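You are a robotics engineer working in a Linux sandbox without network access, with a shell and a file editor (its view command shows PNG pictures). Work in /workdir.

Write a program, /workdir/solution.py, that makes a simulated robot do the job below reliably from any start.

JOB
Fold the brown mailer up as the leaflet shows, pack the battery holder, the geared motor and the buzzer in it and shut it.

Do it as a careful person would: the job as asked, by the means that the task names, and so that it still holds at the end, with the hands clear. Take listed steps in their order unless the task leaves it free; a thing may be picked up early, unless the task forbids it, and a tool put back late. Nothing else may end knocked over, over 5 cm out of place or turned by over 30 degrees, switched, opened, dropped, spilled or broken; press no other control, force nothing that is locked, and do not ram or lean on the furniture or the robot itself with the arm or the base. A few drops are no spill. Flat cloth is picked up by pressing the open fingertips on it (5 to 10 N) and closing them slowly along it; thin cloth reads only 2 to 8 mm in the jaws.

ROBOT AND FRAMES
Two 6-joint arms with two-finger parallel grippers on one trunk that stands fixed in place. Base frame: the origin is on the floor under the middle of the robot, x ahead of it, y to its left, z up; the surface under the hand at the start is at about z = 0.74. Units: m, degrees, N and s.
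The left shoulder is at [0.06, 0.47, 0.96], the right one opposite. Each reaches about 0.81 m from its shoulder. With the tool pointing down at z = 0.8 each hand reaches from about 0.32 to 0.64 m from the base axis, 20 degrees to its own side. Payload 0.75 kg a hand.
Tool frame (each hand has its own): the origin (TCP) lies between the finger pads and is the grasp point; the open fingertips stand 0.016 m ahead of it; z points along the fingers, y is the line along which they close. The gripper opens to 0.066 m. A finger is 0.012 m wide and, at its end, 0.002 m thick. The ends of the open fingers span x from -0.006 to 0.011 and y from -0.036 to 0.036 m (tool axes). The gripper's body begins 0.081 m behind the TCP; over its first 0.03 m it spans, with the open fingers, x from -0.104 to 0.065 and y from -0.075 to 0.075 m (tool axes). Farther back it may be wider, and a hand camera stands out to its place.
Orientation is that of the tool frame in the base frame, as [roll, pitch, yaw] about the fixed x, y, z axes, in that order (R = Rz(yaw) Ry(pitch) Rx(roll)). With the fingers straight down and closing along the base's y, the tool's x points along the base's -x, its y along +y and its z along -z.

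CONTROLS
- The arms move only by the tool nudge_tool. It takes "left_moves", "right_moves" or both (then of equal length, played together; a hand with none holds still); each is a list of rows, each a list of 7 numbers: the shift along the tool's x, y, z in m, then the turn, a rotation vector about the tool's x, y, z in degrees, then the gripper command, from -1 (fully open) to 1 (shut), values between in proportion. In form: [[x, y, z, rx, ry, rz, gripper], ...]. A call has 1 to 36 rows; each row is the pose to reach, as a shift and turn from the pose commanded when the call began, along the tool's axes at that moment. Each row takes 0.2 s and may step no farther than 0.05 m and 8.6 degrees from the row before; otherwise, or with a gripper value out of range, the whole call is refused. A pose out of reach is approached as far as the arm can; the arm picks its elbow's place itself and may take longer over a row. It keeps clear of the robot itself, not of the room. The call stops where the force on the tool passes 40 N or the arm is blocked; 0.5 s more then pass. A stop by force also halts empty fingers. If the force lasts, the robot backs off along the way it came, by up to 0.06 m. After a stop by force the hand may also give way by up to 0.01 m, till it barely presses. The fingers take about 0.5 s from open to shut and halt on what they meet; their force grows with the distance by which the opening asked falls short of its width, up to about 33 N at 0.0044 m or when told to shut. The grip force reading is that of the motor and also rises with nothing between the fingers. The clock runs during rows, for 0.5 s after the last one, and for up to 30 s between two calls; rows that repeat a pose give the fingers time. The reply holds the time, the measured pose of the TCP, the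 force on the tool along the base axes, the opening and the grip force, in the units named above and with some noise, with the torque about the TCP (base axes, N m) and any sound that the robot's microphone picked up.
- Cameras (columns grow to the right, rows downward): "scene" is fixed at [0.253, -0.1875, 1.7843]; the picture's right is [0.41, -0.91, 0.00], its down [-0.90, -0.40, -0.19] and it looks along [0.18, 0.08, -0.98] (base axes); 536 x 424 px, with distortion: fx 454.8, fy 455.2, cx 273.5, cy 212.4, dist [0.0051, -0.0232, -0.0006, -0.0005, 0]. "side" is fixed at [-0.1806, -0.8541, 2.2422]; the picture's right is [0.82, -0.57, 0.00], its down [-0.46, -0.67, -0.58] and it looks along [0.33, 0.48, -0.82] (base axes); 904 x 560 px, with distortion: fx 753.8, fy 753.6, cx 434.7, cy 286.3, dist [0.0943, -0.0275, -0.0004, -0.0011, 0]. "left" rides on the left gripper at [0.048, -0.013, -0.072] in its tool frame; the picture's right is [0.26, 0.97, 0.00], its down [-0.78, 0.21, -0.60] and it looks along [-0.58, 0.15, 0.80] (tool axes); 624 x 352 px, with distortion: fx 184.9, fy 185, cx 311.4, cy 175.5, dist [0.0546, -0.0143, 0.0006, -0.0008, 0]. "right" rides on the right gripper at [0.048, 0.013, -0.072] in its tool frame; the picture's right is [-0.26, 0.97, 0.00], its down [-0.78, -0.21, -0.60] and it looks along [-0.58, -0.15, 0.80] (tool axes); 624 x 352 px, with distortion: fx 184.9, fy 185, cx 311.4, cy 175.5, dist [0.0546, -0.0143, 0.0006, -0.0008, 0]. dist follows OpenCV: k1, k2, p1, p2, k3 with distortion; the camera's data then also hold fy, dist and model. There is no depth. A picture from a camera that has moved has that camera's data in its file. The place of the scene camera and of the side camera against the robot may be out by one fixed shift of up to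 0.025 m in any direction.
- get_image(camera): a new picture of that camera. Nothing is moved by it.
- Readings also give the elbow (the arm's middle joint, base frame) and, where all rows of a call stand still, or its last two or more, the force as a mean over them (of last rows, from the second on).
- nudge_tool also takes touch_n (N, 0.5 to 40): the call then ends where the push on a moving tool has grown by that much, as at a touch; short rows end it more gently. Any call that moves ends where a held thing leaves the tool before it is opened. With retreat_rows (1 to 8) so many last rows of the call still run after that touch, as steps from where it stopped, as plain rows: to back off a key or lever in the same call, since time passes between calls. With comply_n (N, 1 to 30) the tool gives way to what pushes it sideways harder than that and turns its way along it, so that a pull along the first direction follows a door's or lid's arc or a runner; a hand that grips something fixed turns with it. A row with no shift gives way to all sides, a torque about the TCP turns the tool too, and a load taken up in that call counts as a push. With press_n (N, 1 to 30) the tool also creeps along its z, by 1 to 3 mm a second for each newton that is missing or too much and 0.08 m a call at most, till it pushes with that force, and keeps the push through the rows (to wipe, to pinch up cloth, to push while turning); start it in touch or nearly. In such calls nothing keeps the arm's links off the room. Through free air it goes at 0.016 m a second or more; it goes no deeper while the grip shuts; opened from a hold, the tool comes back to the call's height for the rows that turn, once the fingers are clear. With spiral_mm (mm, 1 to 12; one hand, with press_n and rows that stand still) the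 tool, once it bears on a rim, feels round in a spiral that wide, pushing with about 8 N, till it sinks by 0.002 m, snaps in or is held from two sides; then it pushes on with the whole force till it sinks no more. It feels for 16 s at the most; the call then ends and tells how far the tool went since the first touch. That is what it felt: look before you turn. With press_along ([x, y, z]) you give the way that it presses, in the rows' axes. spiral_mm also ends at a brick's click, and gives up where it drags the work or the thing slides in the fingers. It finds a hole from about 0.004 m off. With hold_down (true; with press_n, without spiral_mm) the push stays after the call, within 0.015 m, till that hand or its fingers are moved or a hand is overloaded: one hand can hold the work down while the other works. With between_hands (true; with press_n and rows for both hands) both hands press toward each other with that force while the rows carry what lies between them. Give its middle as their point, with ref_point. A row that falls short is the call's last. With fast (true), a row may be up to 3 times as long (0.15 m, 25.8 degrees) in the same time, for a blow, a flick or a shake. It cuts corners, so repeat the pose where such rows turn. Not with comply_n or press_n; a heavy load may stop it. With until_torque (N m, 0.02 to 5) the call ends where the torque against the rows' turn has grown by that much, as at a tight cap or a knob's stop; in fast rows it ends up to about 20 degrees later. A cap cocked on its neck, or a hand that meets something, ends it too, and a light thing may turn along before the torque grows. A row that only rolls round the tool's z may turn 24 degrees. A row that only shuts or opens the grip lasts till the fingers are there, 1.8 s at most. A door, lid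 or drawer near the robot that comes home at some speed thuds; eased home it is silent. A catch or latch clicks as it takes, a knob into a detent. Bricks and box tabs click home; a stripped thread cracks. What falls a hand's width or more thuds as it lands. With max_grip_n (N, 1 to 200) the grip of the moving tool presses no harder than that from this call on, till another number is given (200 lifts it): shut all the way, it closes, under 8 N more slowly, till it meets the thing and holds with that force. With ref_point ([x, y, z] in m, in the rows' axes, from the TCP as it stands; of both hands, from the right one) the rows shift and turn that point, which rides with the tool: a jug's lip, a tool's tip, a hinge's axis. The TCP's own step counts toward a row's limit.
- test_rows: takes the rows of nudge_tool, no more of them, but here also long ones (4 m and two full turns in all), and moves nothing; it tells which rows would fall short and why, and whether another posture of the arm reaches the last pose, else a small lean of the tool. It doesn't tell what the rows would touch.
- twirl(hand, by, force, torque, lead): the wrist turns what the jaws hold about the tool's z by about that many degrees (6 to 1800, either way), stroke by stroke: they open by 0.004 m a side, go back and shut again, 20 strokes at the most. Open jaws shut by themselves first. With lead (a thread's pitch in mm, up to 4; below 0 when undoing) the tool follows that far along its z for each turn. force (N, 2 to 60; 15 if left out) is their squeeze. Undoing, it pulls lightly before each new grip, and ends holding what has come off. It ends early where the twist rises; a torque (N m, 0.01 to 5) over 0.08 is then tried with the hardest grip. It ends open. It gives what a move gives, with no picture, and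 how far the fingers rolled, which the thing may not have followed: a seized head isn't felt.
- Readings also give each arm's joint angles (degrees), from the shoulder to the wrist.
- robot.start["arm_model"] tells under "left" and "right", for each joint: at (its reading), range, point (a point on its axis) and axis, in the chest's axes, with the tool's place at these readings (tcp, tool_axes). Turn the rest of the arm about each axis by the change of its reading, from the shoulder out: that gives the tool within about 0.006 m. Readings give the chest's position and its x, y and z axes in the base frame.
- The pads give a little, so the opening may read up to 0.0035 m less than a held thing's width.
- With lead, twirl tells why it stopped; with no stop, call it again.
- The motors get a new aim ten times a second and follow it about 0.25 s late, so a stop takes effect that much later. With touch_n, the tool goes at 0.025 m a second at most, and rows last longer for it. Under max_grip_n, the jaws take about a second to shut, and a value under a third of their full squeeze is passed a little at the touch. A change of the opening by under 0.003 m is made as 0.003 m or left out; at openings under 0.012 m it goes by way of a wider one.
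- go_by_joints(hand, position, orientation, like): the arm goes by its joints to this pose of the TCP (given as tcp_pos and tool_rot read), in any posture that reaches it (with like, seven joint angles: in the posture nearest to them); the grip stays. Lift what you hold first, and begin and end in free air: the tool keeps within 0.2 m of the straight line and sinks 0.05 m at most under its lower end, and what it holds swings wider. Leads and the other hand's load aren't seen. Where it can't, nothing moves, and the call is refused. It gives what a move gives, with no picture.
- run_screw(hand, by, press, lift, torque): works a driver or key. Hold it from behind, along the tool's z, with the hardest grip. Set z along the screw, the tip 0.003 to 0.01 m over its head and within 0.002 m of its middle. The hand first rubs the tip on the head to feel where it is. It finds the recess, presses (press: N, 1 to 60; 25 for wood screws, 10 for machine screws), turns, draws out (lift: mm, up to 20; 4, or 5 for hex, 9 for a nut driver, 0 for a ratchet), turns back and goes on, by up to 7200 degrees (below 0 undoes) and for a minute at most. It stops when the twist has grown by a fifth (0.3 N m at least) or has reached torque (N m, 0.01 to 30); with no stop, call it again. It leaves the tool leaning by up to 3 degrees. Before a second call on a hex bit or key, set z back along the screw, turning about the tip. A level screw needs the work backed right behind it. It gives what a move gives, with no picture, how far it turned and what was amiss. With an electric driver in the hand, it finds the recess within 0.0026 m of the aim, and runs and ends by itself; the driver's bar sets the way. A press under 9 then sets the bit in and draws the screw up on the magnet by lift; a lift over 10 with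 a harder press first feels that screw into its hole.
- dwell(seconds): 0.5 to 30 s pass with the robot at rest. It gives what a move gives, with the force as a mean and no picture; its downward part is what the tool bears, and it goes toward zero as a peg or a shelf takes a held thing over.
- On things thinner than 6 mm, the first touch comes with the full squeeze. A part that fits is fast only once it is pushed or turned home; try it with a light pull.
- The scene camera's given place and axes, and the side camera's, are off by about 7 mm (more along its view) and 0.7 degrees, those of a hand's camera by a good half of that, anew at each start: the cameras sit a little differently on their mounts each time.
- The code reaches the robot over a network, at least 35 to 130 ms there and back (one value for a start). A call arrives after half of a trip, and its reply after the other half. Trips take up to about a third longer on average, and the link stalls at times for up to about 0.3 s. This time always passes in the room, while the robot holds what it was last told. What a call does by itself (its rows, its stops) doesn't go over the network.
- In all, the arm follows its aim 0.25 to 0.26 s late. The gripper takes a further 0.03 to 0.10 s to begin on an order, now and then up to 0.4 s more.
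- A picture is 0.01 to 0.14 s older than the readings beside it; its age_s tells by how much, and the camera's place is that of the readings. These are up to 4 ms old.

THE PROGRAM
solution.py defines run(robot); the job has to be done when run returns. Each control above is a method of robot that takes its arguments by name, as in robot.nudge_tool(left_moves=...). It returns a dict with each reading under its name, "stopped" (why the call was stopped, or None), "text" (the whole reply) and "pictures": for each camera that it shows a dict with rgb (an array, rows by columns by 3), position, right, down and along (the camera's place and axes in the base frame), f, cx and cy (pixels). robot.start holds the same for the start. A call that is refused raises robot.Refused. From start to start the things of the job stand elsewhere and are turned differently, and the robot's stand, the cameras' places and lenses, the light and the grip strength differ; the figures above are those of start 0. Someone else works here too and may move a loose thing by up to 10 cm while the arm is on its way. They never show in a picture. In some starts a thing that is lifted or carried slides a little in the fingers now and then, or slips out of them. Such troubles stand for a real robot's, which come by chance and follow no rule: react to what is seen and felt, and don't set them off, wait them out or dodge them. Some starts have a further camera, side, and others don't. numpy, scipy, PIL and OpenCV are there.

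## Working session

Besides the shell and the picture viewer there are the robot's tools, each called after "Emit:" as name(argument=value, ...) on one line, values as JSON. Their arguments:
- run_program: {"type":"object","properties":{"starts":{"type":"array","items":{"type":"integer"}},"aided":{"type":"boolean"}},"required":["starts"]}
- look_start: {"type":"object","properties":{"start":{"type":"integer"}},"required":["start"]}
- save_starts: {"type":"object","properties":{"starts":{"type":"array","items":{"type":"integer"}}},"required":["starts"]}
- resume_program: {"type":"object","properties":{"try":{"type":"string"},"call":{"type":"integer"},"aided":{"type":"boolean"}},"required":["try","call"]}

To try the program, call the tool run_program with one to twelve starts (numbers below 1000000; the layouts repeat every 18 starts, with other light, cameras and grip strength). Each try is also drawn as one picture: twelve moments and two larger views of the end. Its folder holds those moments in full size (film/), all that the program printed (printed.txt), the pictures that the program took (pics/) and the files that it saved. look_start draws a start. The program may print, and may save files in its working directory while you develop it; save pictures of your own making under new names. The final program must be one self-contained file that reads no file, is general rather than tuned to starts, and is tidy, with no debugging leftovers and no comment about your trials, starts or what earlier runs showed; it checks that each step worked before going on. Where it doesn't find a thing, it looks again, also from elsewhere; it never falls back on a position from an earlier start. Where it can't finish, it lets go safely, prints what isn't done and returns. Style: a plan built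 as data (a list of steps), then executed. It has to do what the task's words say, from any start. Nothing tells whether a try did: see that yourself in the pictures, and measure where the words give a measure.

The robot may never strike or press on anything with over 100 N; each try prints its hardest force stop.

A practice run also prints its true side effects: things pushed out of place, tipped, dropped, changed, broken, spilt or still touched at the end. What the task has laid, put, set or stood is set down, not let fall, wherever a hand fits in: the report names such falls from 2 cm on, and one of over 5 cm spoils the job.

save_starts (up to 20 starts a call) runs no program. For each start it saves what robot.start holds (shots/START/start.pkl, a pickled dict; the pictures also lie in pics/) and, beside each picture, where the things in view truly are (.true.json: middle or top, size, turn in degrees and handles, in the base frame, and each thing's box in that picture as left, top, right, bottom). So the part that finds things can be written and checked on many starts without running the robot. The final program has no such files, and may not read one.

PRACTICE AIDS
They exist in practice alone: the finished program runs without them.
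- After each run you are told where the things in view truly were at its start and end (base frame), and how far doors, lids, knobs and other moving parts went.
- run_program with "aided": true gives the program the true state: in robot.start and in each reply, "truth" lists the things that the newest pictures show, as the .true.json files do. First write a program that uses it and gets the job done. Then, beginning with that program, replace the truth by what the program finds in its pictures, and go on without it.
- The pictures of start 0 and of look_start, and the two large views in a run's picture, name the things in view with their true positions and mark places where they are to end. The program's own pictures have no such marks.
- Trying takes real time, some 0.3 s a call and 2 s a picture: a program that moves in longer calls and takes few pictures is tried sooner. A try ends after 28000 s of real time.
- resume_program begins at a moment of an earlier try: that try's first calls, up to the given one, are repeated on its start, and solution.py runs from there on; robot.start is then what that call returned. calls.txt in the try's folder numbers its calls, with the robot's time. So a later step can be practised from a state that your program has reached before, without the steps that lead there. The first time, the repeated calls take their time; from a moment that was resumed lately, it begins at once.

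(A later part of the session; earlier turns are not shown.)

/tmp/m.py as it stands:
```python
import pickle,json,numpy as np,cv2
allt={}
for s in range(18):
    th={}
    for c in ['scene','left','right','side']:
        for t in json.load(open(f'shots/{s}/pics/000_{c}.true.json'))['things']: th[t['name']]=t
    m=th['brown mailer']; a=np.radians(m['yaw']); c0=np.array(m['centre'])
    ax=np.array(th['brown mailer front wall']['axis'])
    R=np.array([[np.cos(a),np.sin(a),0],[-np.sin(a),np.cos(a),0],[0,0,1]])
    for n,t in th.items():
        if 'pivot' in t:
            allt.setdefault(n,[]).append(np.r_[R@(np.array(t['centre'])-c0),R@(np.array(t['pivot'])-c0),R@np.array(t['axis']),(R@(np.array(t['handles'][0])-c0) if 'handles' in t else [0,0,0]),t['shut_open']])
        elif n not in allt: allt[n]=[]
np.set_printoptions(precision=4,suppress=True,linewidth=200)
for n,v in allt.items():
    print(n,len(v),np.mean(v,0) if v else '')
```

```bash
cd /workdir; sed -i "/ax=np.array/d" /tmp/m.py; python3 /tmp/m.py; python3 - <<'E'
import pickle,cv2,numpy as np
d=pickle.load(open('/workdir/shots/0/start.pkl','rb'))
im=d['pictures']['left']['rgb']
a=cv2.resize(im[215:352,170:410][::-1,::-1],None,fx=5,fy=5,interpolation=cv2.INTER_CUBIC)
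cv2.imwrite('/tmp/a.png',a[...,::-1])
E
```

```text
brown mailer 0 
battery holder 0 
brown mailer inside 0 
geared motor 0 
buzzer 0 
brown mailer left front ear 16 [-0.1213 -0.0917  0.     -0.0949 -0.0937  0.      0.0017  1.0017  0.     -0.1418 -0.0877  0.     90.      0.    ]
brown mailer front wall 16 [ 0.0001 -0.0928  0.     -0.0001 -0.059   0.     -1.0014  0.001   0.      0.      0.      0.     90.      0.    ]
brown mailer left outer wall 18 [-0.1325 -0.0001  0.     -0.0983  0.0001  0.      0.0014  1.0014  0.      0.      0.      0.     90.      0.    ]
brown mailer left wall top 18 [-0.1699 -0.      0.     -0.1663 -0.      0.      0.0014  1.0014  0.      0.      0.      0.     90.      0.    ]
brown mailer left inner wall 16 [-0.2066 -0.0001  0.     -0.1732 -0.0002  0.      0.0004  1.0013  0.     -0.2324 -0.0001  0.     90.      0.    ]
brown mailer left back ear 16 [-0.1212  0.0915  0.     -0.0948  0.0936  0.      0.0009  1.0015  0.     -0.142   0.0876  0.     90.      0.    ]
brown mailer right front ear 11 [ 0.1214 -0.0919  0.      0.0949 -0.094   0.     -0.0006 -1.0016  0.      0.142  -0.088   0.     90.      0.    ]
brown mailer right inner wall 14 [ 0.2067 -0.0001  0.      0.1732 -0.0001  0.     -0.0017 -1.0016  0.      0.2325 -0.0001  0.     90.      0.    ]
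brown mailer back wall 16 [ 0.0001  0.093   0.      0.0001  0.0588  0.      1.0017 -0.0013  0.      0.      0.      0.     90.      0.    ]
brown mailer right wall top 14 [ 0.1699 -0.0001  0.      0.1664 -0.0001  0.     -0.0012 -1.0016  0.      0.      0.      0.     90.      0.    ]
brown mailer right outer wall 12 [ 0.1325 -0.      0.      0.0984 -0.0001  0.     -0.0013 -1.0016  0.      0.      0.      0.     90.      0.    ]
brown mailer right back ear 10 [ 0.1215  0.0912  0.      0.095   0.0935  0.     -0.0044 -1.0008  0.      0.1422  0.0873  0.     90.      0.    ]
brown mailer right lid wing 8 [ 0.1128  0.1843  0.      0.0878  0.1825  0.     -0.0042 -1.0009  0.      0.1384  0.1959  0.     90.      0.    ]
brown mailer left lid wing 6 [-0.1124  0.1847  0.     -0.0871  0.1825  0.      0.0004  1.0013  0.     -0.138   0.1959  0.     90.      0.    ]
brown mailer lid 5 [-0.0003  0.1842  0.     -0.0003  0.1271  0.      1.0012  0.0003  0.      0.      0.      0.     90.      0.    ]
brown mailer tuck flap 2 [-0.0005  0.2721  0.     -0.001   0.2412  0.      0.9991  0.0012  0.     -0.0008  0.2947  0.     90.      0.    ]
```

View /tmp/a.png

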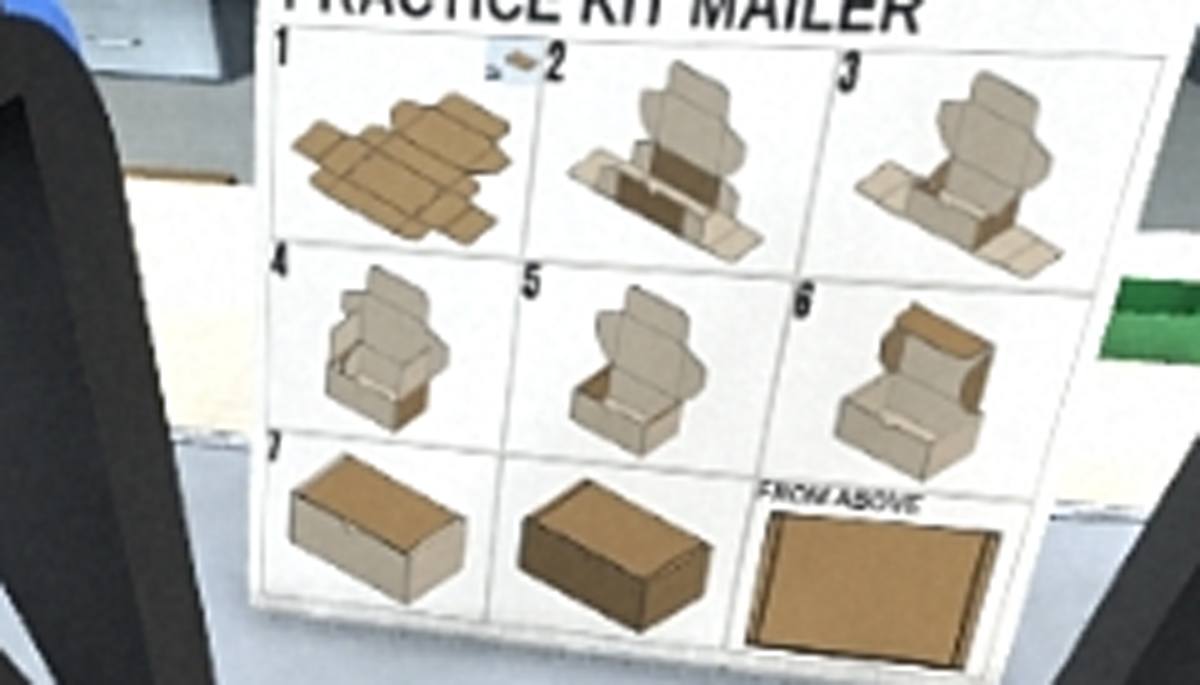

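```bash
mkdir -p /workdir/dev; cd /workdir; cat > solution.py <<'E'
import numpy as np, time, os, pickle
from scipy.spatial.transform import Rotation as Rot
def R_of(rpy): return Rot.from_euler('xyz',rpy,degrees=True).as_matrix()
def run(robot):
    print(os.getcwd(), os.listdir('.'), [a for a in dir(robot) if not a.startswith('_')])
    cmd={h:(np.array(robot.start[h+'_tcp_pos']),R_of(robot.start[h+'_tool_rot'])) for h in ('left','right')}
    def go(h,p,rpy,g=-1):
        p0,R0=cmd[h]; R=R_of(rpy); p=np.array(p)
        dp=R0.T@(p-p0); rv=Rot.from_matrix(R0.T@R).as_rotvec(degrees=True)
        n=int(max(np.linalg.norm(dp)/0.04,np.linalg.norm(rv)/8))+1
        rows=[list(map(float,np.r_[dp*k/n,rv*k/n,g])) for k in range(1,n+1)]
        t=time.time()
        r=robot.nudge_tool(**{h+'_moves':rows})
        print('--- go',h,p,rpy,time.time()-t); print(r['text']); print([k for k in r], list(r['pictures']))
        cmd[h]=(p,R)
        return r
    go('left',[0.36,0.35,1.0],[180,0,180])
    go('right',[0.36,-0.45,1.05],[180,0,180])
    t=time.time(); r=robot.get_image(camera='scene'); print(time.time()-t, r['text'], list(r))
    print(r.get('truth'))
    robot.get_image(camera='side')
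    go('right',[0.40,-0.17,0.95],[180,0,165])
    robot.get_image(camera='right')
    go('right',[0.33,-0.25,0.82],[180,0,165])
    robot.get_image(camera='right')
    go('right',[0.45,-0.2,0.85],[180,0,165])
    robot.get_image(camera='right')
    go('right',[0.62,-0.22,0.92],[180,20,165])
    robot.get_image(camera='right')
    go('right',[0.68,-0.24,0.92],[180,45,165])
    robot.get_image(camera='right')
    go('right',[0.40,-0.17,0.95],[180,0,165])
    r=robot.dwell(seconds=1); print(r['text'])
    print(robot.test_rows(right_moves=[[0,0,0.1,0,0,0,-1],[-0.5,0,0.1,0,0,0,-1]]))
E
```

```text
(no output)
```

Emit:
run_program(starts=[0], aided=true)

```text
start 0: the program ran to its end; ended at 16 s after 17 calls; force stops 0; side effects: none; picture: runs/002_start0/film.png
truly, at the start (base frame, m): brown mailer middle [0.363, -0.165, 0.741], turned -105.0 degrees; battery holder middle [0.364, 0.275, 0.749], turned 40.0 degrees; brown mailer inside top [0.367, -0.166, 0.743], turned -105.0 degrees; geared motor middle [0.429, -0.391, 0.749], turned -167.0 degrees; buzzer middle [0.492, -0.462, 0.748], turned -21.0 degrees; brown mailer left front ear middle [0.305, -0.024, 0.741], turned to -0.0 degrees (shut 90.0, open 0.0); brown mailer front wall middle [0.273, -0.141, 0.741], turned to 0.0 degrees (shut 90.0, open 0.0); brown mailer left outer wall middle [0.396, -0.036, 0.741], turned to -0.0 degrees (shut 90.0, open 0.0); brown mailer left wall top middle [0.406, 0.0, 0.741], turned to 0.0 degrees (shut 90.0, open 0.0); brown mailer left inner wall middle [0.415, 0.035, 0.741], turned to 0.0 degrees (shut 90.0, open 0.0); brown mailer left back ear middle [0.482, -0.07, 0.741], turned to 0.0 degrees (shut 90.0, open 0.0); brown mailer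 right front ear middle [0.244, -0.259, 0.741], turned to -0.0 degrees (shut 90.0, open 0.0); brown mailer right inner wall middle [0.311, -0.365, 0.741], turned to 0.0 degrees (shut 90.0, open 0.0); brown mailer back wall middle [0.453, -0.188, 0.741], turned to -0.0 degrees (shut 90.0, open 0.0); brown mailer right wall top middle [0.32, -0.329, 0.741], turned to 0.0 degrees (shut 90.0, open 0.0); brown mailer right outer wall middle [0.33, -0.293, 0.741], turned to -0.0 degrees (shut 90.0, open 0.0)
truly, at the end (base frame, m): brown mailer middle [0.363, -0.165, 0.741], turned -105.0 degrees; battery holder middle [0.364, 0.275, 0.749], turned 40.0 degrees; brown mailer inside top [0.367, -0.166, 0.743], turned -105.0 degrees; geared motor middle [0.429, -0.391, 0.749], turned -167.0 degrees; buzzer middle [0.492, -0.462, 0.748], turned -21.0 degrees; brown mailer back wall middle [0.453, -0.188, 0.741], turned to -0.0 degrees (shut 90.0, open 0.0); brown mailer left back ear middle [0.482, -0.07, 0.741], turned to 0.0 degrees (shut 90.0, open 0.0); brown mailer front wall middle [0.273, -0.141, 0.741], turned to 0.0 degrees (shut 90.0, open 0.0); brown mailer right back ear middle [0.421, -0.305, 0.741], turned to 0.0 degrees (shut 90.0, open 0.0); brown mailer left outer wall middle [0.396, -0.036, 0.741], turned to -0.0 degrees (shut 90.0, open 0.0); brown mailer right outer wall middle [0.33, -0.293, 0.741], turned to -0.0 degrees (shut 90.0, open 0.0); brown mailer lid middle [0.541, -0.211, 0.741], turned to -0.0 degrees (shut 90.0, open 0.0); brown mailer left wall top middle [0.406, 0.0, 0.741], turned to 0.0 degrees (shut 90.0, open 0.0); brown mailer right wall top middle [0.32, -0.329, 0.741], turned to 0.0 degrees (shut 90.0, open 0.0); brown mailer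 left front ear middle [0.305, -0.024, 0.741], turned to -0.0 degrees (shut 90.0, open 0.0); brown mailer right front ear middle [0.244, -0.259, 0.741], turned to -0.0 degrees (shut 90.0, open 0.0)
truly, parts that move: brown mailer left front ear turns from 90 (shut) to 0 (open) degrees: -0 at the start, -0 to -0 on the way, -0 at the end; brown mailer front wall turns from 90 (shut) to 0 (open) degrees: 0 at the start, 0 to 0 on the way, 0 at the end; brown mailer left outer wall turns from 90 (shut) to 0 (open) degrees: -0 at the start, -0 to -0 on the way, -0 at the end; brown mailer left wall top turns from 90 (shut) to 0 (open) degrees: 0 at the start, 0 to 0 on the way, 0 at the end; brown mailer left inner wall turns from 90 (shut) to 0 (open) degrees: 0 at the start, 0 to 0 on the way, 0 at the end; brown mailer left back ear turns from 90 (shut) to 0 (open) degrees: 0 at the start, 0 to 0 on the way, 0 at the end; brown mailer right front ear turns from 90 (shut) to 0 (open) degrees: -0 at the start, -0 to -0 on the way, -0 at the end; brown mailer right inner wall turns from 90 (shut) to 0 (open) degrees: 0 at the start, 0 to 0 on the way, 0 at the end
29, -0.391, 0.749], 'size': [0.065, 0.034, 0.019], 'yaw': -167.0, 'tilt': 0, 'foot_top_z': [0.74, 0.759]}, {'name': 'buzzer', 'centre': [0.492, -0.462, 0.748], 'size': [0.048, 0.033, 0.017], 'yaw': -21.0, 'tilt': 0, 'foot_top_z': [0.74, 0.757]}, {'name': 'brown mailer back wall', 'centre': [0.453, -0.188, 0.741], 'moves': 'turns', 'axis': [-0.25, -0.97, 0.0], 'pivot': [0.42, -0.179, 0.741], 'now': -0.0, 'shut_open': [90.0, 0.0]}, {'name': 'brown mailer left back ear', 'centre': [0.482, -0.07, 0.741], 'handles': [[0.483, -0.049, 0.741]], 'moves': 'turns', 'axis': [0.97, -0.25, 0.0], 'pivot': [0.477, -0.096, 0.741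], 'now': 0.0, 'shut_open': [90.0, 0.0]}, {'name': 'brown mailer front wall', 'centre': [0.273, -0.141, 0.741], 'moves': 'turns', 'axis': [0.25, 0.97, 0.0], 'pivot': [0.306, -0.15, 0.741], 'now': 0.0, 'shut_open': [90.0, 0.0]}, {'name': 'brown mailer right back ear', 'centre': [0.421, -0.305, 0.741], 'handles': [[0.412, -0.324, 0.741]], 'moves': 'turns', 'axis': [-0.97, 0.25, 0.0], 'pivot': [0.43, -0.28, 0.741], 'now': 0.0, 'shut_open': [90.0, 0.0]}, {'name': 'brown mailer left outer wall', 'centre': [0.396, -0.036, 0.741], 'moves': 'turns', 'axis': [0.97, -0.25, 0.0], 'pivot': [0.388, -0.069, 0.741], 'now': -0.0, 'shut_open': [90.0, 0.0]}, {'name': 'brown mailer right outer wall', 'centre': [0.33, -0.293, 0.741], 'moves': 'turns', 'axis': [-0.97, 0.25, 0.0], 'pivot': [0.338, -0.26, 0.741], 'now': -0.0, 'shut_open': [90.0, 0.0]}, {'name': 'brown mailer lid', 'centre': [0.541, -0.211, 0.741], 'moves': 'turns', 'axis': [-0.25, -0.97, 0.0], 'pivot': [0.486, -0.197, 0.741], 'now': -0.0, 'shut_open': [90.0, 0.0]}, {'name': 'brown mailer left wall top', 'centre': [0.406, 0.0, 0.741], 'moves': 'turns', 'axis': [0.97, -0.25, 0.0], 'pivot': [0.405, -0.004, 0.741], 'now': 0.0, 'shut_open': [90.0, 0.0]}, {'name': 'brown mailer right wall top', 'centre': [0.32, -0.329, 0.741], 'moves': 'turns', 'axis': [-0.97, 0.25, 0.0], 'pivot': [0.321, -0.326, 0.741], 'now': 0.0, 'shut_open': [90.0, 0.0]}, {'name': 'brown mailer left front ear', 'centre': [0.305, -0.024, 0.741], 'handles': [[0.314, -0.005, 0.741]], 'moves': 'turns', 'axis': [0.97, -0.25, 0.0], 'pivot': [0.296, -0.049, 0.741], 'now': -0.0, 'shut_open': [90.0, 0.0]}, {'name': 'brown mailer right front ear', 'centre': [0.244, -0.259, 0.741], 'handles': [[0.242, -0.28, 0.741]], 'moves': 'turns', 'axis': [-0.97, 0.25, 0.0], 'pivot': [0.248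, -0.233, 0.741], 'now': -0.0, 'shut_open': [90.0, 0.0]}], 'pictures': {}}
```

```bash
cd /workdir; ls -R runs/002_start0 | head -100; cut -c1-400 runs/002_start0/printed.txt | head -120; cat runs/002_start0/calls.txt | cut -c1-200
```

```text
runs/002_start0:
calls.txt
film
film.png
pics
printed.txt
solution.py

runs/002_start0/film:
00_0s.png
01_0s.png
02_4s.png
03_4s.png
04_4s.png
05_9s.png
06_9s.png
07_14s.png
08_14s.png
09_14s.png
10_16s.png
11_16s.png

runs/002_start0/pics:
000_left.json
000_left.png
000_right.json
000_right.png
000_scene.json
000_scene.png
000_side.json
000_side.png
003_scene.json
003_scene.png
004_side.json
004_side.png
006_right.json
006_right.png
008_right.json
008_right.png
011_right.json
011_right.png
013_right.json
013_right.png
015_right.json
015_right.png
/workdir/runs/002_start0 ['.link', 'solution.py', 'printed.txt', 'pics'] ['Refused', 'start']
--- go left [0.36 0.35 1.  ] [180, 0, 180] 1.361266851425171
clock: 2.6
left_tcp_pos: [0.3603, 0.3514, 0.996]
left_tool_rot: [-179.3, -0.6, 179.9]
left_ft_force: [7.3, -2.8, 1.1]
left_torque: [0.03, 0.01, 0.02]
left_grip_width: 0.0659
left_finger_force: 0.0
left_joint angles: [21.1, -5.2, 0.0, 108.4, 0.8, 77.1, 20.8]
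left_elbow: [0.0902, 0.4588, 1.264]
right_tcp_pos: [0.324, -0.4165, 1.061]
right_tool_rot: [-179.8, -0.8, -179.9]
right_ft_force: [2.2, 0.7, 1.3]
right_torque: [-0.11, 0.16, -0.01]
right_grip_width: 0.0659
right_finger_force: 0.1
right_joint angles: [11.5, -16.4, 0.0, 107.1, -0.1, 90.2, 11.4]
right_elbow: [0.0331, -0.476, 1.2649]
left joints allow a turn about the tool's z of: [190.0, -150.0]
chest position: [0.0002, 0.0001, 0.96]
chest axes: [[1.0, 0.0, 0.0], [0.0, 1.0, 0.0], [0.0, 0.0, 1.0]]
['stopped', 'text', 'clock', 'left_tcp_pos', 'left_tool_rot', 'left_ft_force', 'left_torque', 'left_grip_width', 'left_finger_force', 'left_joint angles', 'left_elbow', 'right_tcp_pos', 'right_tool_rot', 'right_ft_force', 'right_torque', 'right_grip_width', 'right_finger_force', 'right_joint angles', 'right_elbow', "left joints allow a turn about the tool's z of", 'chest position', 'chest axes', '
--- go right [ 0.36 -0.45  1.05] [180, 0, 180] 0.53261399269104
clock: 3.5
left_tcp_pos: [0.36, 0.3512, 0.9958]
left_tool_rot: [-179.3, -0.6, 179.9]
left_ft_force: [7.7, -2.9, 1.2]
left_torque: [0.12, -0.01, 0.02]
left_grip_width: 0.0659
left_finger_force: 0.0
left_joint angles: [21.0, -5.2, 0.0, 108.5, 0.9, 77.1, 20.7]
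left_elbow: [0.0902, 0.4588, 1.264]
right_tcp_pos: [0.3564, -0.4494, 1.0479]
right_tool_rot: [-179.9, -0.6, 179.8]
right_ft_force: [-6.8, -0.4, -3.8]
right_torque: [0.04, 0.18, 0.0]
right_grip_width: 0.0659
right_finger_force: 0.0
right_joint angles: [4.0, -11.2, 0.0, 104.7, -0.1, 87.2, 4.2]
right_elbow: [0.0601, -0.4698, 1.2661]
right joints allow a turn about the tool's z of: [170.0, -170.0]
chest position: [0.0002, 0.0001, 0.96]
chest axes: [[1.0, 0.0, 0.0], [0.0, 1.0, 0.0], [0.0, 0.0, 1.0]]
['stopped', 'text', 'clock', 'left_tcp_pos', 'left_tool_rot', 'left_ft_force', 'left_torque', 'left_grip_width', 'left_finger_force', 'left_joint angles', 'left_elbow', 'right_tcp_pos', 'right_tool_rot', 'right_ft_force', 'right_torque', 'right_grip_width', 'right_finger_force', 'right_joint angles', 'right_elbow', "right joints allow a turn about the tool's z of", 'chest position', 'chest axes', 
0.5581669807434082 taken ['stopped', 'text', 'taken', 'truth', 'pictures']
[{'name': 'brown mailer', 'centre': [0.363, -0.165, 0.741], 'size': [0.196, 0.118, 0.003], 'yaw': -105.0, 'tilt': 0, 'foot_top_z': [0.74, 0.743]}, {'name': 'battery holder', 'centre': [0.364, 0.275, 0.749], 'size': [0.068, 0.034, 0.018], 'yaw': 40.0, 'tilt': 0, 'foot_top_z': [0.74, 0.758]}, {'name': 'brown mailer inside', 'top': [0.367, -0.166, 0.743], 'size': [0.152, 0.091], 'yaw': -105.0}, {'nam
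--- go right [ 0.4  -0.17  0.95] [180, 0, 165] 1.2206876277923584
clock: 5.9
left_tcp_pos: [0.36, 0.3512, 0.9958]
left_tool_rot: [-179.3, -0.6, 179.9]
left_ft_force: [7.1, -3.1, 2.0]
left_torque: [0.07, 0.01, 0.02]
left_grip_width: 0.0659
left_finger_force: 0.1
left_joint angles: [21.0, -5.2, 0.0, 108.5, 1.0, 77.1, 20.7]
left_elbow: [0.0902, 0.4588, 1.264]
right_tcp_pos: [0.3981, -0.1744, 0.9484]
right_tool_rot: [-179.3, 0.0, 165.0]
right_ft_force: [-7.5, -5.2, -0.9]
right_torque: [-0.16, 0.1, 0.02]
right_grip_width: 0.0659
right_finger_force: 0.0
right_joint angles: [41.3, 20.3, 0.0, 83.7, -0.3, 76.6, 56.3]
right_elbow: [0.1802, -0.3641, 1.221]
right joints allow a turn about the tool's z of: [110.0, -230.0]
chest position: [0.0002, 0.0001, 0.96]
chest axes: [[1.0, 0.0, 0.0], [0.0, 1.0, 0.0], [0.0, 0.0, 1.0]]
['stopped', 'text', 'clock', 'left_tcp_pos', 'left_tool_rot', 'left_ft_force', 'left_torque', 'left_grip_width', 'left_finger_force', 'left_joint angles', 'left_elbow', 'right_tcp_pos', 'right_tool_rot', 'right_ft_force', 'right_torque', 'right_grip_width', 'right_finger_force', 'right_joint angles', 'right_elbow', "right joints allow a turn about the tool's z of", 'chest position', 'chest axes', 
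--- go right [ 0.33 -0.25  0.82] [180, 0, 165] 0.8833985328674316
clock: 7.5
left_tcp_pos: [0.36, 0.3512, 0.9958]
left_tool_rot: [-179.3, -0.6, 179.9]
left_ft_force: [7.8, -3.3, 1.3]
left_torque: [0.1, 0.0, -0.02]
left_grip_width: 0.0659
left_finger_force: 0.1
left_joint angles: [21.0, -5.2, 0.0, 108.5, 1.0, 77.1, 20.7]
left_elbow: [0.0902, 0.4588, 1.264]
right_tcp_pos: [0.3308, -0.2504, 0.8194]
right_tool_rot: [-179.2, -0.3, 164.8]
right_ft_force: [6.8, 5.4, -2.6]
right_torque: [-0.07, 0.12, -0.08]
right_grip_width: 0.0659
right_finger_force: 0.0
right_joint angles: [39.2, 16.1, 0.0, 119.1, -0.3, 45.7, 54.5]
right_elbow: [0.1691, -0.3811, 1.232]
right joints allow a turn about the tool's z of: [120.0, -230.0]
chest position: [0.0002, 0.0001, 0.96]
chest axes: [[1.0, 0.0, 0.0], [0.0, 1.0, 0.0], [0.0, 0.0, 1.0]]
['stopped', 'text', 'clock', 'left_tcp_pos', 'left_tool_rot', 'left_ft_force', 'left_torque', 'left_grip_width', 'left_finger_force', 'left_joint angles', 'left_elbow', 'right_tcp_pos', 'right_tool_rot', 'right_ft_force', 'right_torque', 'right_grip_width', 'right_finger_force', 'right_joint angles', 'right_elbow', "right joints allow a turn about the tool's z of", 'chest position', 'chest axes', 
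--- go right [ 0.45 -0.2   0.85] [180, 0, 165] 0.8252842426300049
clock: 9.0
left_tcp_pos: [0.36, 0.3512, 0.9958]
left_tool_rot: [-179.3, -0.6, 179.9]
left_ft_force: [7.9, -3.1, 1.1]
left_torque: [0.11, 0.0, 0.01]
left_grip_width: 0.0659
left_finger_force: 0.0
left_joint angles: [21.0, -5.2, 0.0, 108.5, 1.0, 77.1, 20.7]
left_elbow: [0.0902, 0.4588, 1.264]
right_tcp_pos: [0.4477, -0.2037, 0.8483]
right_tool_rot: [-179.5, 0.1, 164.9]
right_ft_force: [-7.8, -4.8, 0.5]
right_torque: [0.03, -0.15, 0.0]
right_grip_width: 0.0659
right_finger_force: 0.1
right_joint angles: [34.6, 31.0, 0.0, 86.5, -0.4, 62.9, 49.8]
right_elbow: [0.2291, -0.3528, 1.187]
right joints allow a turn about the tool's z of: [120.0, -220.0]
chest position: [0.0002, 0.0001, 0.96]
chest axes: [[1.0, 0.0, 0.0], [0.0, 1.0, 0.0], [0.0, 0.0, 1.0]]
['stopped', 'text', 'clock', 'left_tcp_pos', 'left_tool_rot', 'left_ft_force', 'left_torque', 'left_grip_width', 'left_finger_force', 'left_joint angles', 'left_elbow', 'right_tcp_pos', 'right_tool_rot', 'right_ft_force', 'right_torque', 'right_grip_width', 'right_finger_force', 'right_joint angles', 'right_elbow', "right joints allow a turn about the tool's z of", 'chest position', 'chest axes', 
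--- go right [ 0.62 -0.22  0.92] [180, 20, 165] 0.8627591133117676
clock: 10.6
left_tcp_pos: [0.36, 0.3512, 0.9958]
left_tool_rot: [-179.3, -0.6, 179.9]
left_ft_force: [6.8, -3.3, 0.8]
left_torque: [0.11, 0.04, -0.01]
left_grip_width: 0.0659
1 2.6 s nudge_tool
2 3.5 s nudge_tool
3 3.6 s get_image
4 3.7 s get_image
5 5.9 s nudge_tool
6 6.0 s get_image
7 7.5 s nudge_tool
8 7.6 s get_image
9 9.0 s nudge_tool
10 9.1 s get_image
11 10.6 s nudge_tool
12 10.7 s get_image
13 12.1 s nudge_tool
14 12.1 s get_image
15 14.3 s nudge_tool
16 15.9 s dwell
17 15.9 s test_rows
```

View /workdir/runs/002_start0/film.png

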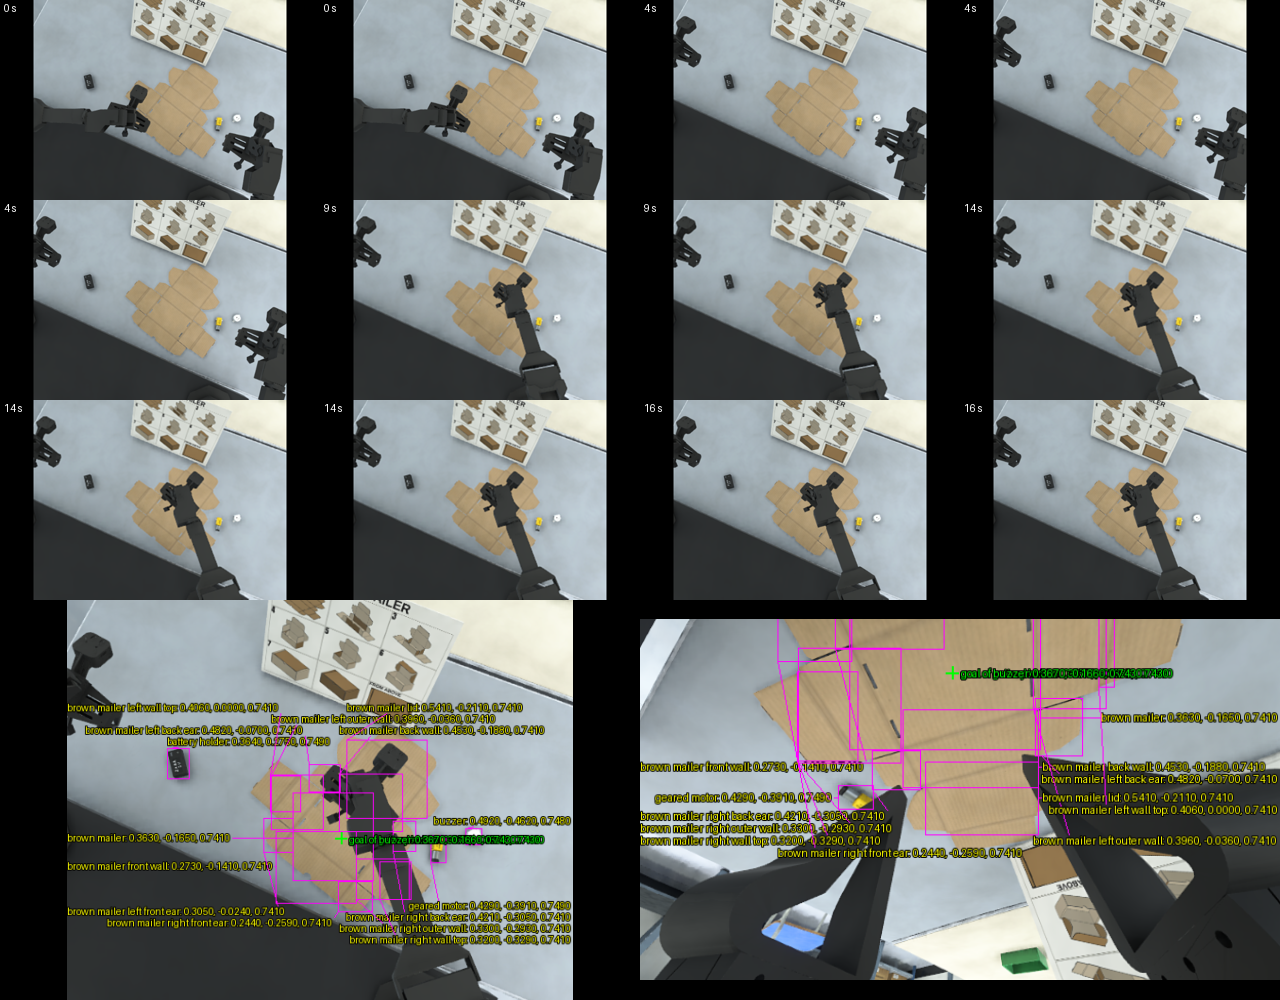

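```bash
cd /workdir; cat > dev/mont.py <<'E'
import sys,cv2,numpy as np
def mont(files,out,cols=2,scale=1.0,label=True):
    ims=[cv2.imread(f) if isinstance(f,str) else f for f in files]
    ims=[cv2.resize(i,None,fx=scale,fy=scale,interpolation=cv2.INTER_CUBIC if scale>1 else cv2.INTER_AREA) for i in ims]
    H=max(i.shape[0] for i in ims);W=max(i.shape[1] for i in ims)
    rows=(len(ims)+cols-1)//cols
    o=np.zeros((rows*H,cols*W,3),np.uint8)
    for k,i in enumerate(ims):
        y,x=k//cols*H,k%cols*W
        o[y:y+i.shape[0],x:x+i.shape[1]]=i
        if label and isinstance(files[k],str): cv2.putText(o,files[k].split('/')[-1][:-4],(x+3,y+14),0,0.5,(0,255,255),1)
    cv2.imwrite(out,o)
if __name__=='__main__':
    mont(sys.argv[3:],'/tmp/a.png',int(sys.argv[1]),float(sys.argv[2]))
E
python3 dev/mont.py 2 1.4 runs/002_start0/pics/0{06,08,11,13,15}_right.png runs/002_start0/pics/003_scene.png; tail -n 42 runs/002_start0/printed.txt | cut -c1-300 | grep -v "^left"; grep -n "^--- go\|stop" runs/002_start0/printed.txt | cut -c1-100
```

```text
right_tcp_pos: [0.4031, -0.1706, 0.9404]
right_tool_rot: [-179.0, 0.3, 165.3]
right_ft_force: [8.7, 8.3, -1.0]
right_torque: [0.07, -0.21, 0.06]
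right_grip_width: 0.0659
right_finger_force: 0.1
right_joint angles: [41.4, 22.0, 0.0, 82.7, -0.8, 76.1, 56.3]
right_elbow: [0.1857, -0.3591, 1.2161]
right joints allow a turn about the tool's z of: [110.0, -230.0]
chest position: [0.0002, 0.0001, 0.96]
chest axes: [[1.0, 0.0, 0.0], [0.0, 1.0, 0.0], [0.0, 0.0, 1.0]]
['stopped', 'text', 'clock', 'left_tcp_pos', 'left_tool_rot', 'left_ft_force', 'left_torque', 'left_grip_width', 'left_finger_force', 'left_joint angles', 'left_elbow', 'right_tcp_pos', 'right_tool_rot', 'right_ft_force', 'right_torque', 'right_grip_width', 'right_finger_force', 'right_joint angles'
clock: 15.9
right_tcp_pos: [0.4018, -0.1716, 0.9406]
right_tool_rot: [-178.7, -0.1, 165.2]
right_ft_force: [6.6, 5.3, -1.2]
right_mean force: [6.59, 5.84, -1.29]
right_torque: [0.07, -0.22, 0.02]
right_grip_width: 0.0659
right_finger_force: 0.1
right_joint angles: [41.4, 22.0, 0.0, 82.7, -0.7, 76.5, 56.4]
right_elbow: [0.1857, -0.3591, 1.2161]
chest position: [0.0002, 0.0001, 0.96]
chest axes: [[1.0, 0.0, 0.0], [0.0, 1.0, 0.0], [0.0, 0.0, 1.0]]
{'stopped': None, 'text': 'right hand would fall short: row 2 (row 2: joint 2 at its end (1 is at the shoulder); short by 0.286 m and 0.0 degrees; no clear posture reaches the last pose from here)', 'right hand would fall short': 'row 2 (row 2: joint 2 at its end (1 is at the shoulder); short by 0.2
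2:--- go left [0.36 0.35 1.  ] [180, 0, 180] 1.361266851425171
23:['stopped', 'text', 'clock', 'left_tcp_pos', 'left_tool_rot', 'left_ft_force', 'left_torque', 'le
24:--- go right [ 0.36 -0.45  1.05] [180, 0, 180] 0.53261399269104
45:['stopped', 'text', 'clock', 'left_tcp_pos', 'left_tool_rot', 'left_ft_force', 'left_torque', 'le
46:0.5581669807434082 taken ['stopped', 'text', 'taken', 'truth', 'pictures']
48:--- go right [ 0.4  -0.17  0.95] [180, 0, 165] 1.2206876277923584
69:['stopped', 'text', 'clock', 'left_tcp_pos', 'left_tool_rot', 'left_ft_force', 'left_torque', 'le
70:--- go right [ 0.33 -0.25  0.82] [180, 0, 165] 0.8833985328674316
91:['stopped', 'text', 'clock', 'left_tcp_pos', 'left_tool_rot', 'left_ft_force', 'left_torque', 'le
92:--- go right [ 0.45 -0.2   0.85] [180, 0, 165] 0.8252842426300049
113:['stopped', 'text', 'clock', 'left_tcp_pos', 'left_tool_rot', 'left_ft_force', 'left_torque', 'l
114:--- go right [ 0.62 -0.22  0.92] [180, 20, 165] 0.8627591133117676
135:['stopped', 'text', 'clock', 'left_tcp_pos', 'left_tool_rot', 'left_ft_force', 'left_torque', 'l
136:--- go right [ 0.68 -0.24  0.92] [180, 45, 165] 0.7653961181640625
157:['stopped', 'text', 'clock', 'left_tcp_pos', 'left_tool_rot', 'left_ft_force', 'left_torque', 'l
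158:--- go right [ 0.4  -0.17  0.95] [180, 0, 165] 1.2146193981170654
179:['stopped', 'text', 'clock', 'left_tcp_pos', 'left_tool_rot', 'left_ft_force', 'left_torque', 'l
201:{'stopped': None, 'text': 'right hand would fall short: row 2 (row 2: joint 2 at its end (1 is a
```

View /tmp/a.png

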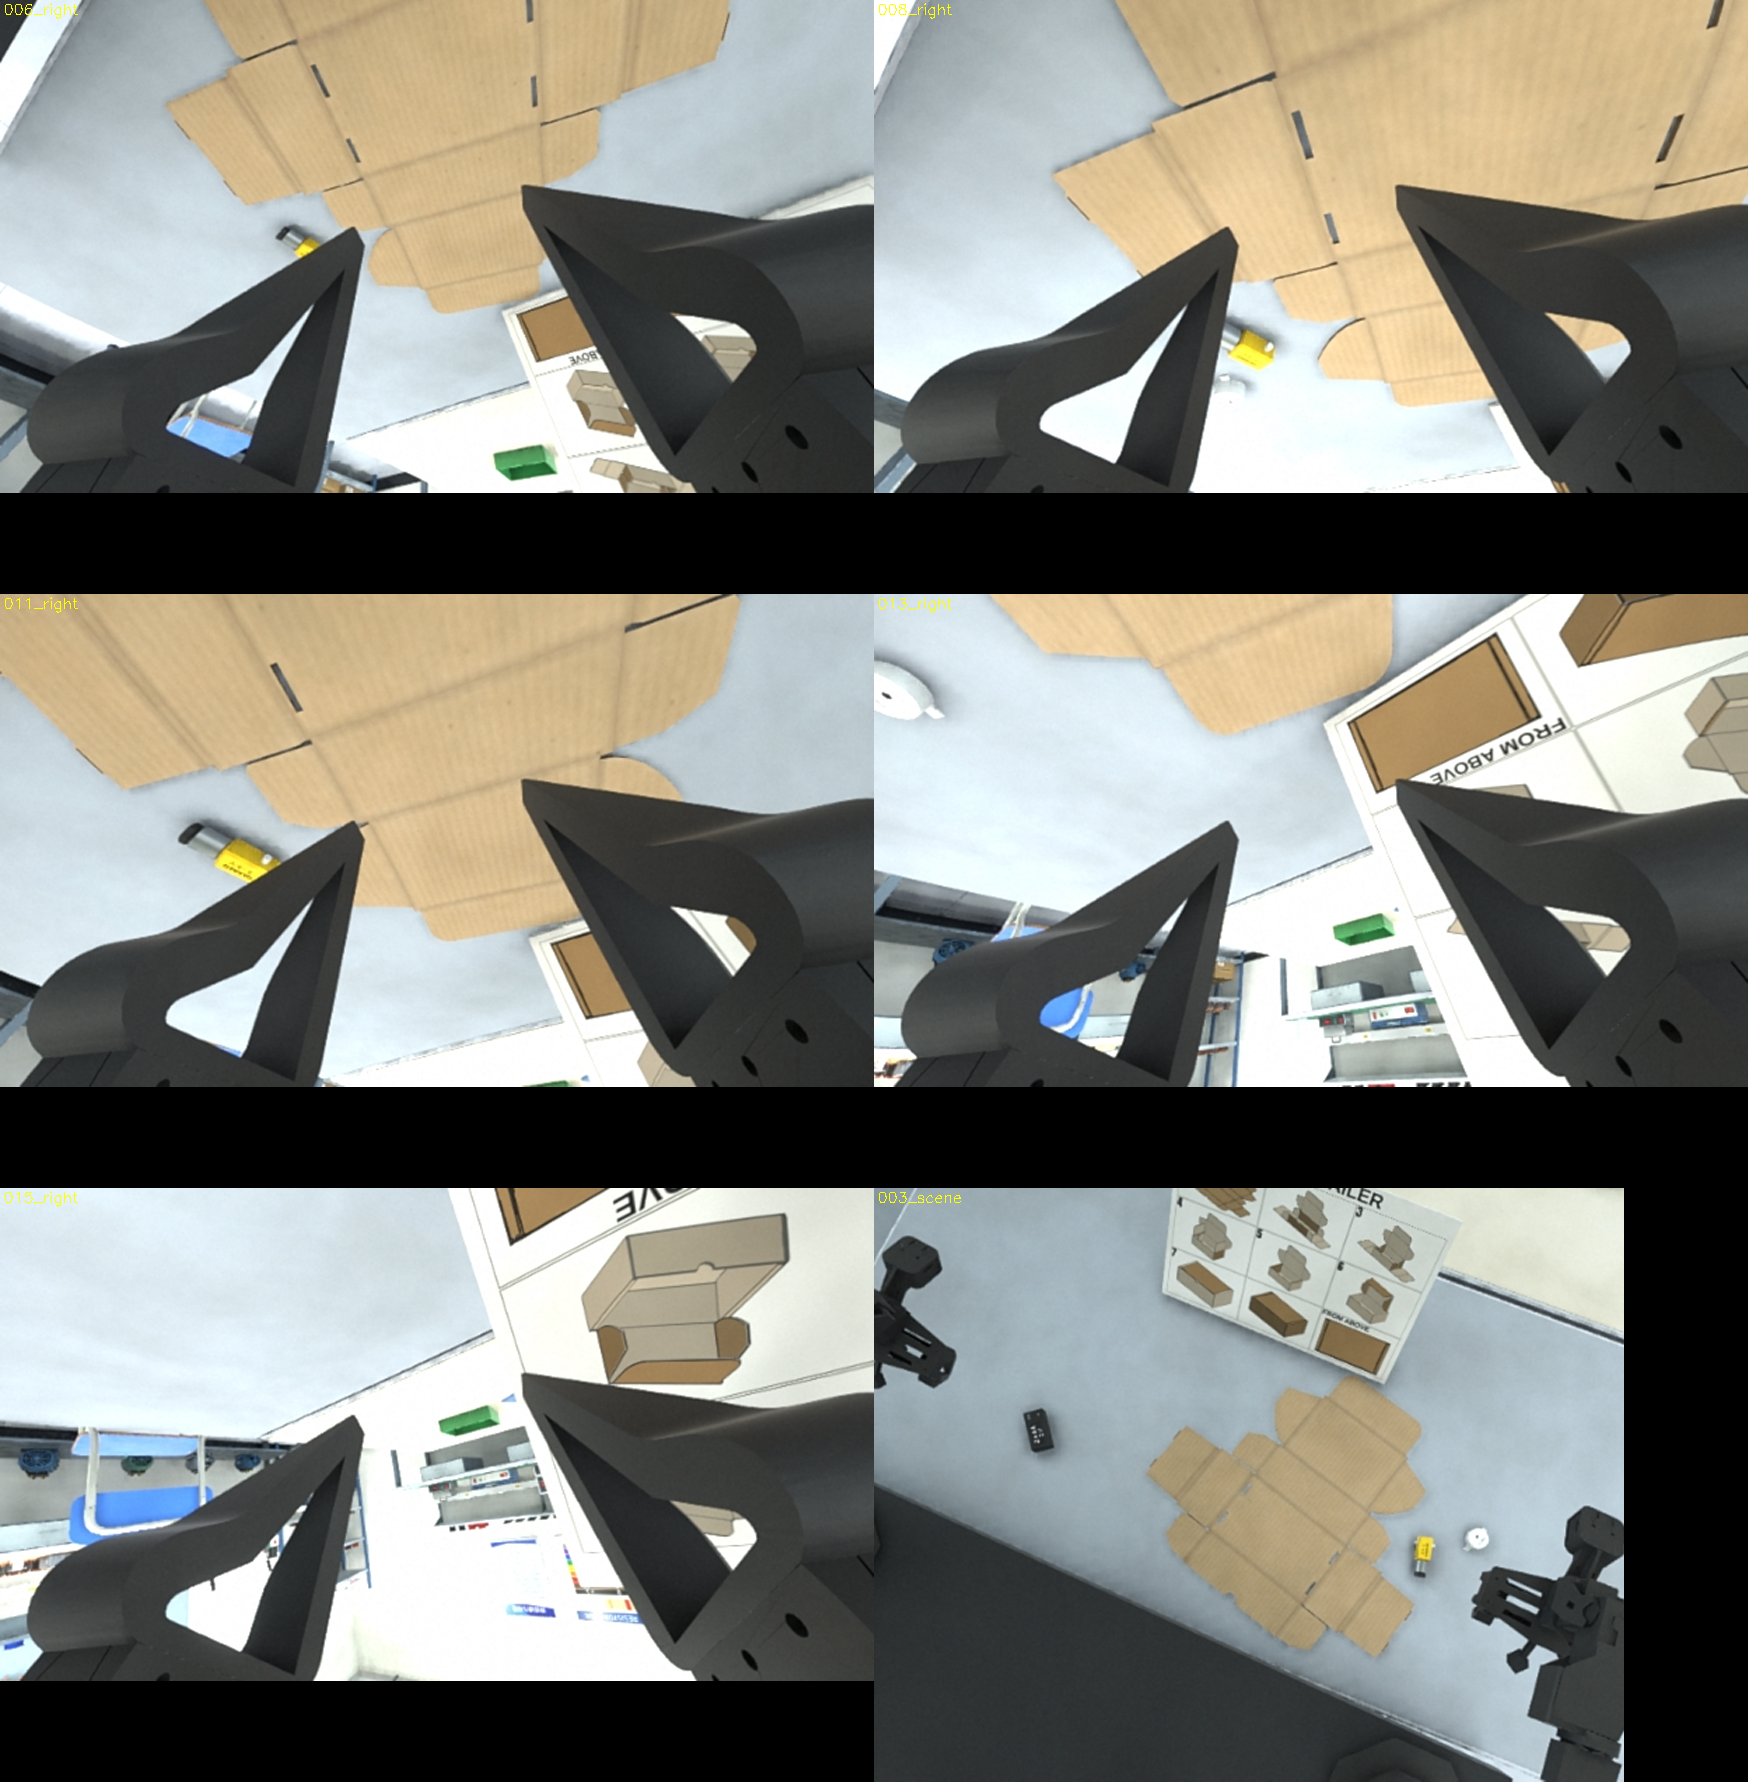

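```bash
cd /workdir
cat > dev/kin.py <<'E'
import numpy as np
from scipy.spatial.transform import Rotation as Rot
HANDS = ('left', 'right')
def rx(a):
    c, s = np.cos(a), np.sin(a); return np.array([[1, 0, 0], [0, c, -s], [0, s, c]])
def ry(a):
    c, s = np.cos(a), np.sin(a); return np.array([[c, 0, s], [0, 1, 0], [-s, 0, c]])
def rz(a):
    c, s = np.cos(a), np.sin(a); return np.array([[c, -s, 0], [s, c, 0], [0, 0, 1]])
def pose(R=None, p=(0, 0, 0)):
    T = np.eye(4)
    if R is not None: T[:3, :3] = R
    T[:3, 3] = p
    return T
def inv(T): return pose(T[:3, :3].T, -T[:3, :3].T @ T[:3, 3])
def apply(T, P): return np.asarray(P, float) @ T[:3, :3].T + T[:3, 3]
def rotvec(R): return Rot.from_matrix(R).as_rotvec()
def exp6(v): return pose(Rot.from_rotvec(v[3:]).as_matrix(), v[:3])
def log6(T): return np.r_[T[:3, 3], rotvec(T[:3, :3])]
def unit(v):
    v = np.asarray(v, float); return v / np.linalg.norm(v)
def from_rpy(p, rpy): return pose(Rot.from_euler('xyz', rpy, degrees=True).as_matrix(), p)
SHOULDER = {'left': np.array([0.06, 0.47, 0.96]), 'right': np.array([0.06, -0.47, 0.96])}
UPPER, FORE, HAND = np.array([0.06, 0, 0.3]), 0.3, 0.1997
Q_LO = np.radians([-175, -104, 2, -175, -105, -175]); Q_HI = np.radians([175, 70, 178, 175, 126, 175])
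def chain(h, q):
    """frames after each joint (own joint convention, same for both arms)"""
    R1 = rz(q[0]); R2 = R1 @ ry(q[1]); p0 = SHOULDER[h]
    p1 = p0 + R2 @ UPPER; R3 = R2 @ ry(q[2]); R4 = R3 @ rz(q[3])
    p2 = p1 + R3[:, 2] * FORE; R5 = R4 @ ry(q[4]); R6 = R5 @ rz(q[5])
    return [pose(R1, p0), pose(R2, p0), pose(R3, p1), pose(R4, p2), pose(R5, p2), pose(R6, p2 + R6[:, 2] * HAND)]
def fk(h, q): return chain(h, q)[-1]
def ik(h, T, near=None, flip=None):
    w = T[:3, 3] - T[:3, 2] * HAND - SHOULDER[h]
    a = np.linalg.norm(UPPER); off = np.arctan2(UPPER[0], UPPER[2]); d = np.linalg.norm(w)
    if d >= a + FORE: return None
    q1 = np.arctan2(w[1], w[0])
    q2 = np.arctan2(np.hypot(w[0], w[1]), w[2]) - np.arccos(np.clip((a * a + d * d - FORE ** 2) / (2 * a * d), -1, 1)) - off
    q3 = np.pi - np.arccos(np.clip((a * a + FORE ** 2 - d * d) / (2 * a * FORE), -1, 1)) + off
    M = (rz(q1) @ ry(q2 + q3)).T @ T[:3, :3]
    sols = []
    for s in (1, -1):
        q5 = s * np.arccos(np.clip(M[2, 2], -1, 1))
        sols.append(np.array([q1, q2, q3, np.arctan2(s * M[1, 2], s * M[0, 2]), q5, np.arctan2(s * M[2, 1], -s * M[2, 0])]))
    if flip is not None: return sols[flip]
    if near is None: return sols[0]
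    for q in sols: q[3:] = near[3:] + (q[3:] - near[3:] + np.pi) % (2 * np.pi) - np.pi
    return min(sols, key=lambda q: np.abs(q - near).sum())
def q_read(h, a):
    a = np.radians(np.delete(np.array(a, float), 2))
    return a * (np.array([-1, 1, 1, -1, 1, -1]) if h == 'left' else 1)
E
cat > /tmp/t.py <<'E'
import sys;sys.path.insert(0,'/workdir/dev')
from kin import *
import pickle
np.set_printoptions(precision=2,suppress=True,linewidth=200)
for s in range(0,18,3):
    d=pickle.load(open(f'/workdir/shots/{s}/start.pkl','rb'))
    for h in HANDS:
        T=from_rpy(d[h+'_tcp_pos'],d[h+'_tool_rot']); q=q_read(h,d['arm_model'][h]['at'])
        p=d['pictures'][h]; C=pose(np.c_[p['right'],p['down'],p['along']],p['position'])
        e=log6(inv(T)@fk(h,q)); m=log6(inv(T)@C)
        print(h,np.degrees(q),np.degrees(ik(h,T)-q),e[:3]*1e3,np.degrees(e[3:]),m[:3]*1e3,np.degrees(m[3:]))
E
python3 /tmp/t.py
```

```text
left [-65.62  44.79  36.92  -0.01  99.44 -65.25] [-0.03 -0.23  0.39  0.06 -0.23 -0.09] [-0.18 -0.25  0.16] [-0.04  0.09  0.07] [ 48.64 -12.37 -73.49] [-31.17 -23.89  72.38]
right [ 11.54 -16.4  107.11  -0.14  90.19  11.43] [-0.01 -0.08  0.14  0.   -0.11  0.  ] [-0.24  0.07 -0.35] [ 0.02  0.05 -0.01] [ 48.9  13.5 -73.3] [-25.64 -33.34 100.76]
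left [-52.39  18.68  68.76  -0.05  93.65 -52.19] [-0.   -0.14  0.21 -0.01 -0.1  -0.1 ] [-0.37 -0.36 -0.03] [-0.03  0.01  0.1 ] [ 48.78 -12.46 -73.59] [-31.18 -24.09  72.47]
right [39.34  1.9  91.14  0.03 87.82 39.22] [-0.01 -0.13  0.19 -0.04 -0.14  0.01] [-0.18  0.41 -0.16] [ 0.02  0.09 -0.02] [ 48.94  13.55 -73.21] [-25.59 -33.48 100.81]
left [-64.48  37.95  55.25  -0.08  87.83 -64.18] [-0.01 -0.09  0.11  0.02 -0.02  0.  ] [-0.12 -0.28  0.24] [ 0.01  0.02 -0.01] [ 48.77 -12.6  -73.38] [-31.15 -24.01  72.39]
right [ 28.35  -9.04 114.16  -0.09  75.71  28.15] [ 0.04 -0.11  0.15 -0.07 -0.1   0.08] [-0.34  0.24 -0.18] [-0.03  0.09 -0.02] [ 48.82  13.33 -73.21] [-25.62 -33.34 100.84]
left [-58.14  49.36  26.53  -0.12 105.05 -57.77] [ 0.03 -0.33  0.62 -0.02 -0.31 -0.07] [ 0.   -0.48  0.07] [-0.03 -0.    0.1 ] [ 48.8  -12.95 -73.66] [-31.17 -24.02  72.45]
right [ 22.36 -17.57 115.06   0.07  83.28  22.27] [-0.01 -0.11  0.18  0.01 -0.12  0.07] [-0.44  0.16 -0.44] [ 0.03  0.04 -0.08] [ 48.9   13.34 -73.36] [-25.65 -33.38 100.69]
left [-60.25  13.55  71.32   0.05  96.17 -59.96] [-0.02 -0.12  0.15  0.05 -0.08  0.  ] [-0.15 -0.35  0.14] [-0.03  0.08 -0.02] [ 48.64 -12.8  -73.27] [-31.19 -23.83  72.34]
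right [52.07 16.61 77.91  0.03 86.52 51.75] [ 0.01 -0.14  0.2  -0.05 -0.09  0.03] [-0.29  0.49  0.07] [-0.    0.07 -0.01] [ 48.99  13.43 -73.19] [-25.68 -33.28 100.79]
left [-39.22   2.61  99.87  -0.19  78.43 -39.01] [ 0.03 -0.09  0.1  -0.01 -0.05 -0.04] [-0.18 -0.34  0.04] [-0.03  0.02  0.07] [ 48.81 -12.87 -73.62] [-31.17 -24.03  72.52]
right [52.35 18.27 66.72 -0.01 96.09 52.05] [ 0.03 -0.08  0.11 -0.07 -0.02  0.12] [-0.23  0.29  0.09] [-0.04  0.05 -0.09] [ 49.02  12.92 -73.2 ] [-25.71 -33.34 100.82]
```

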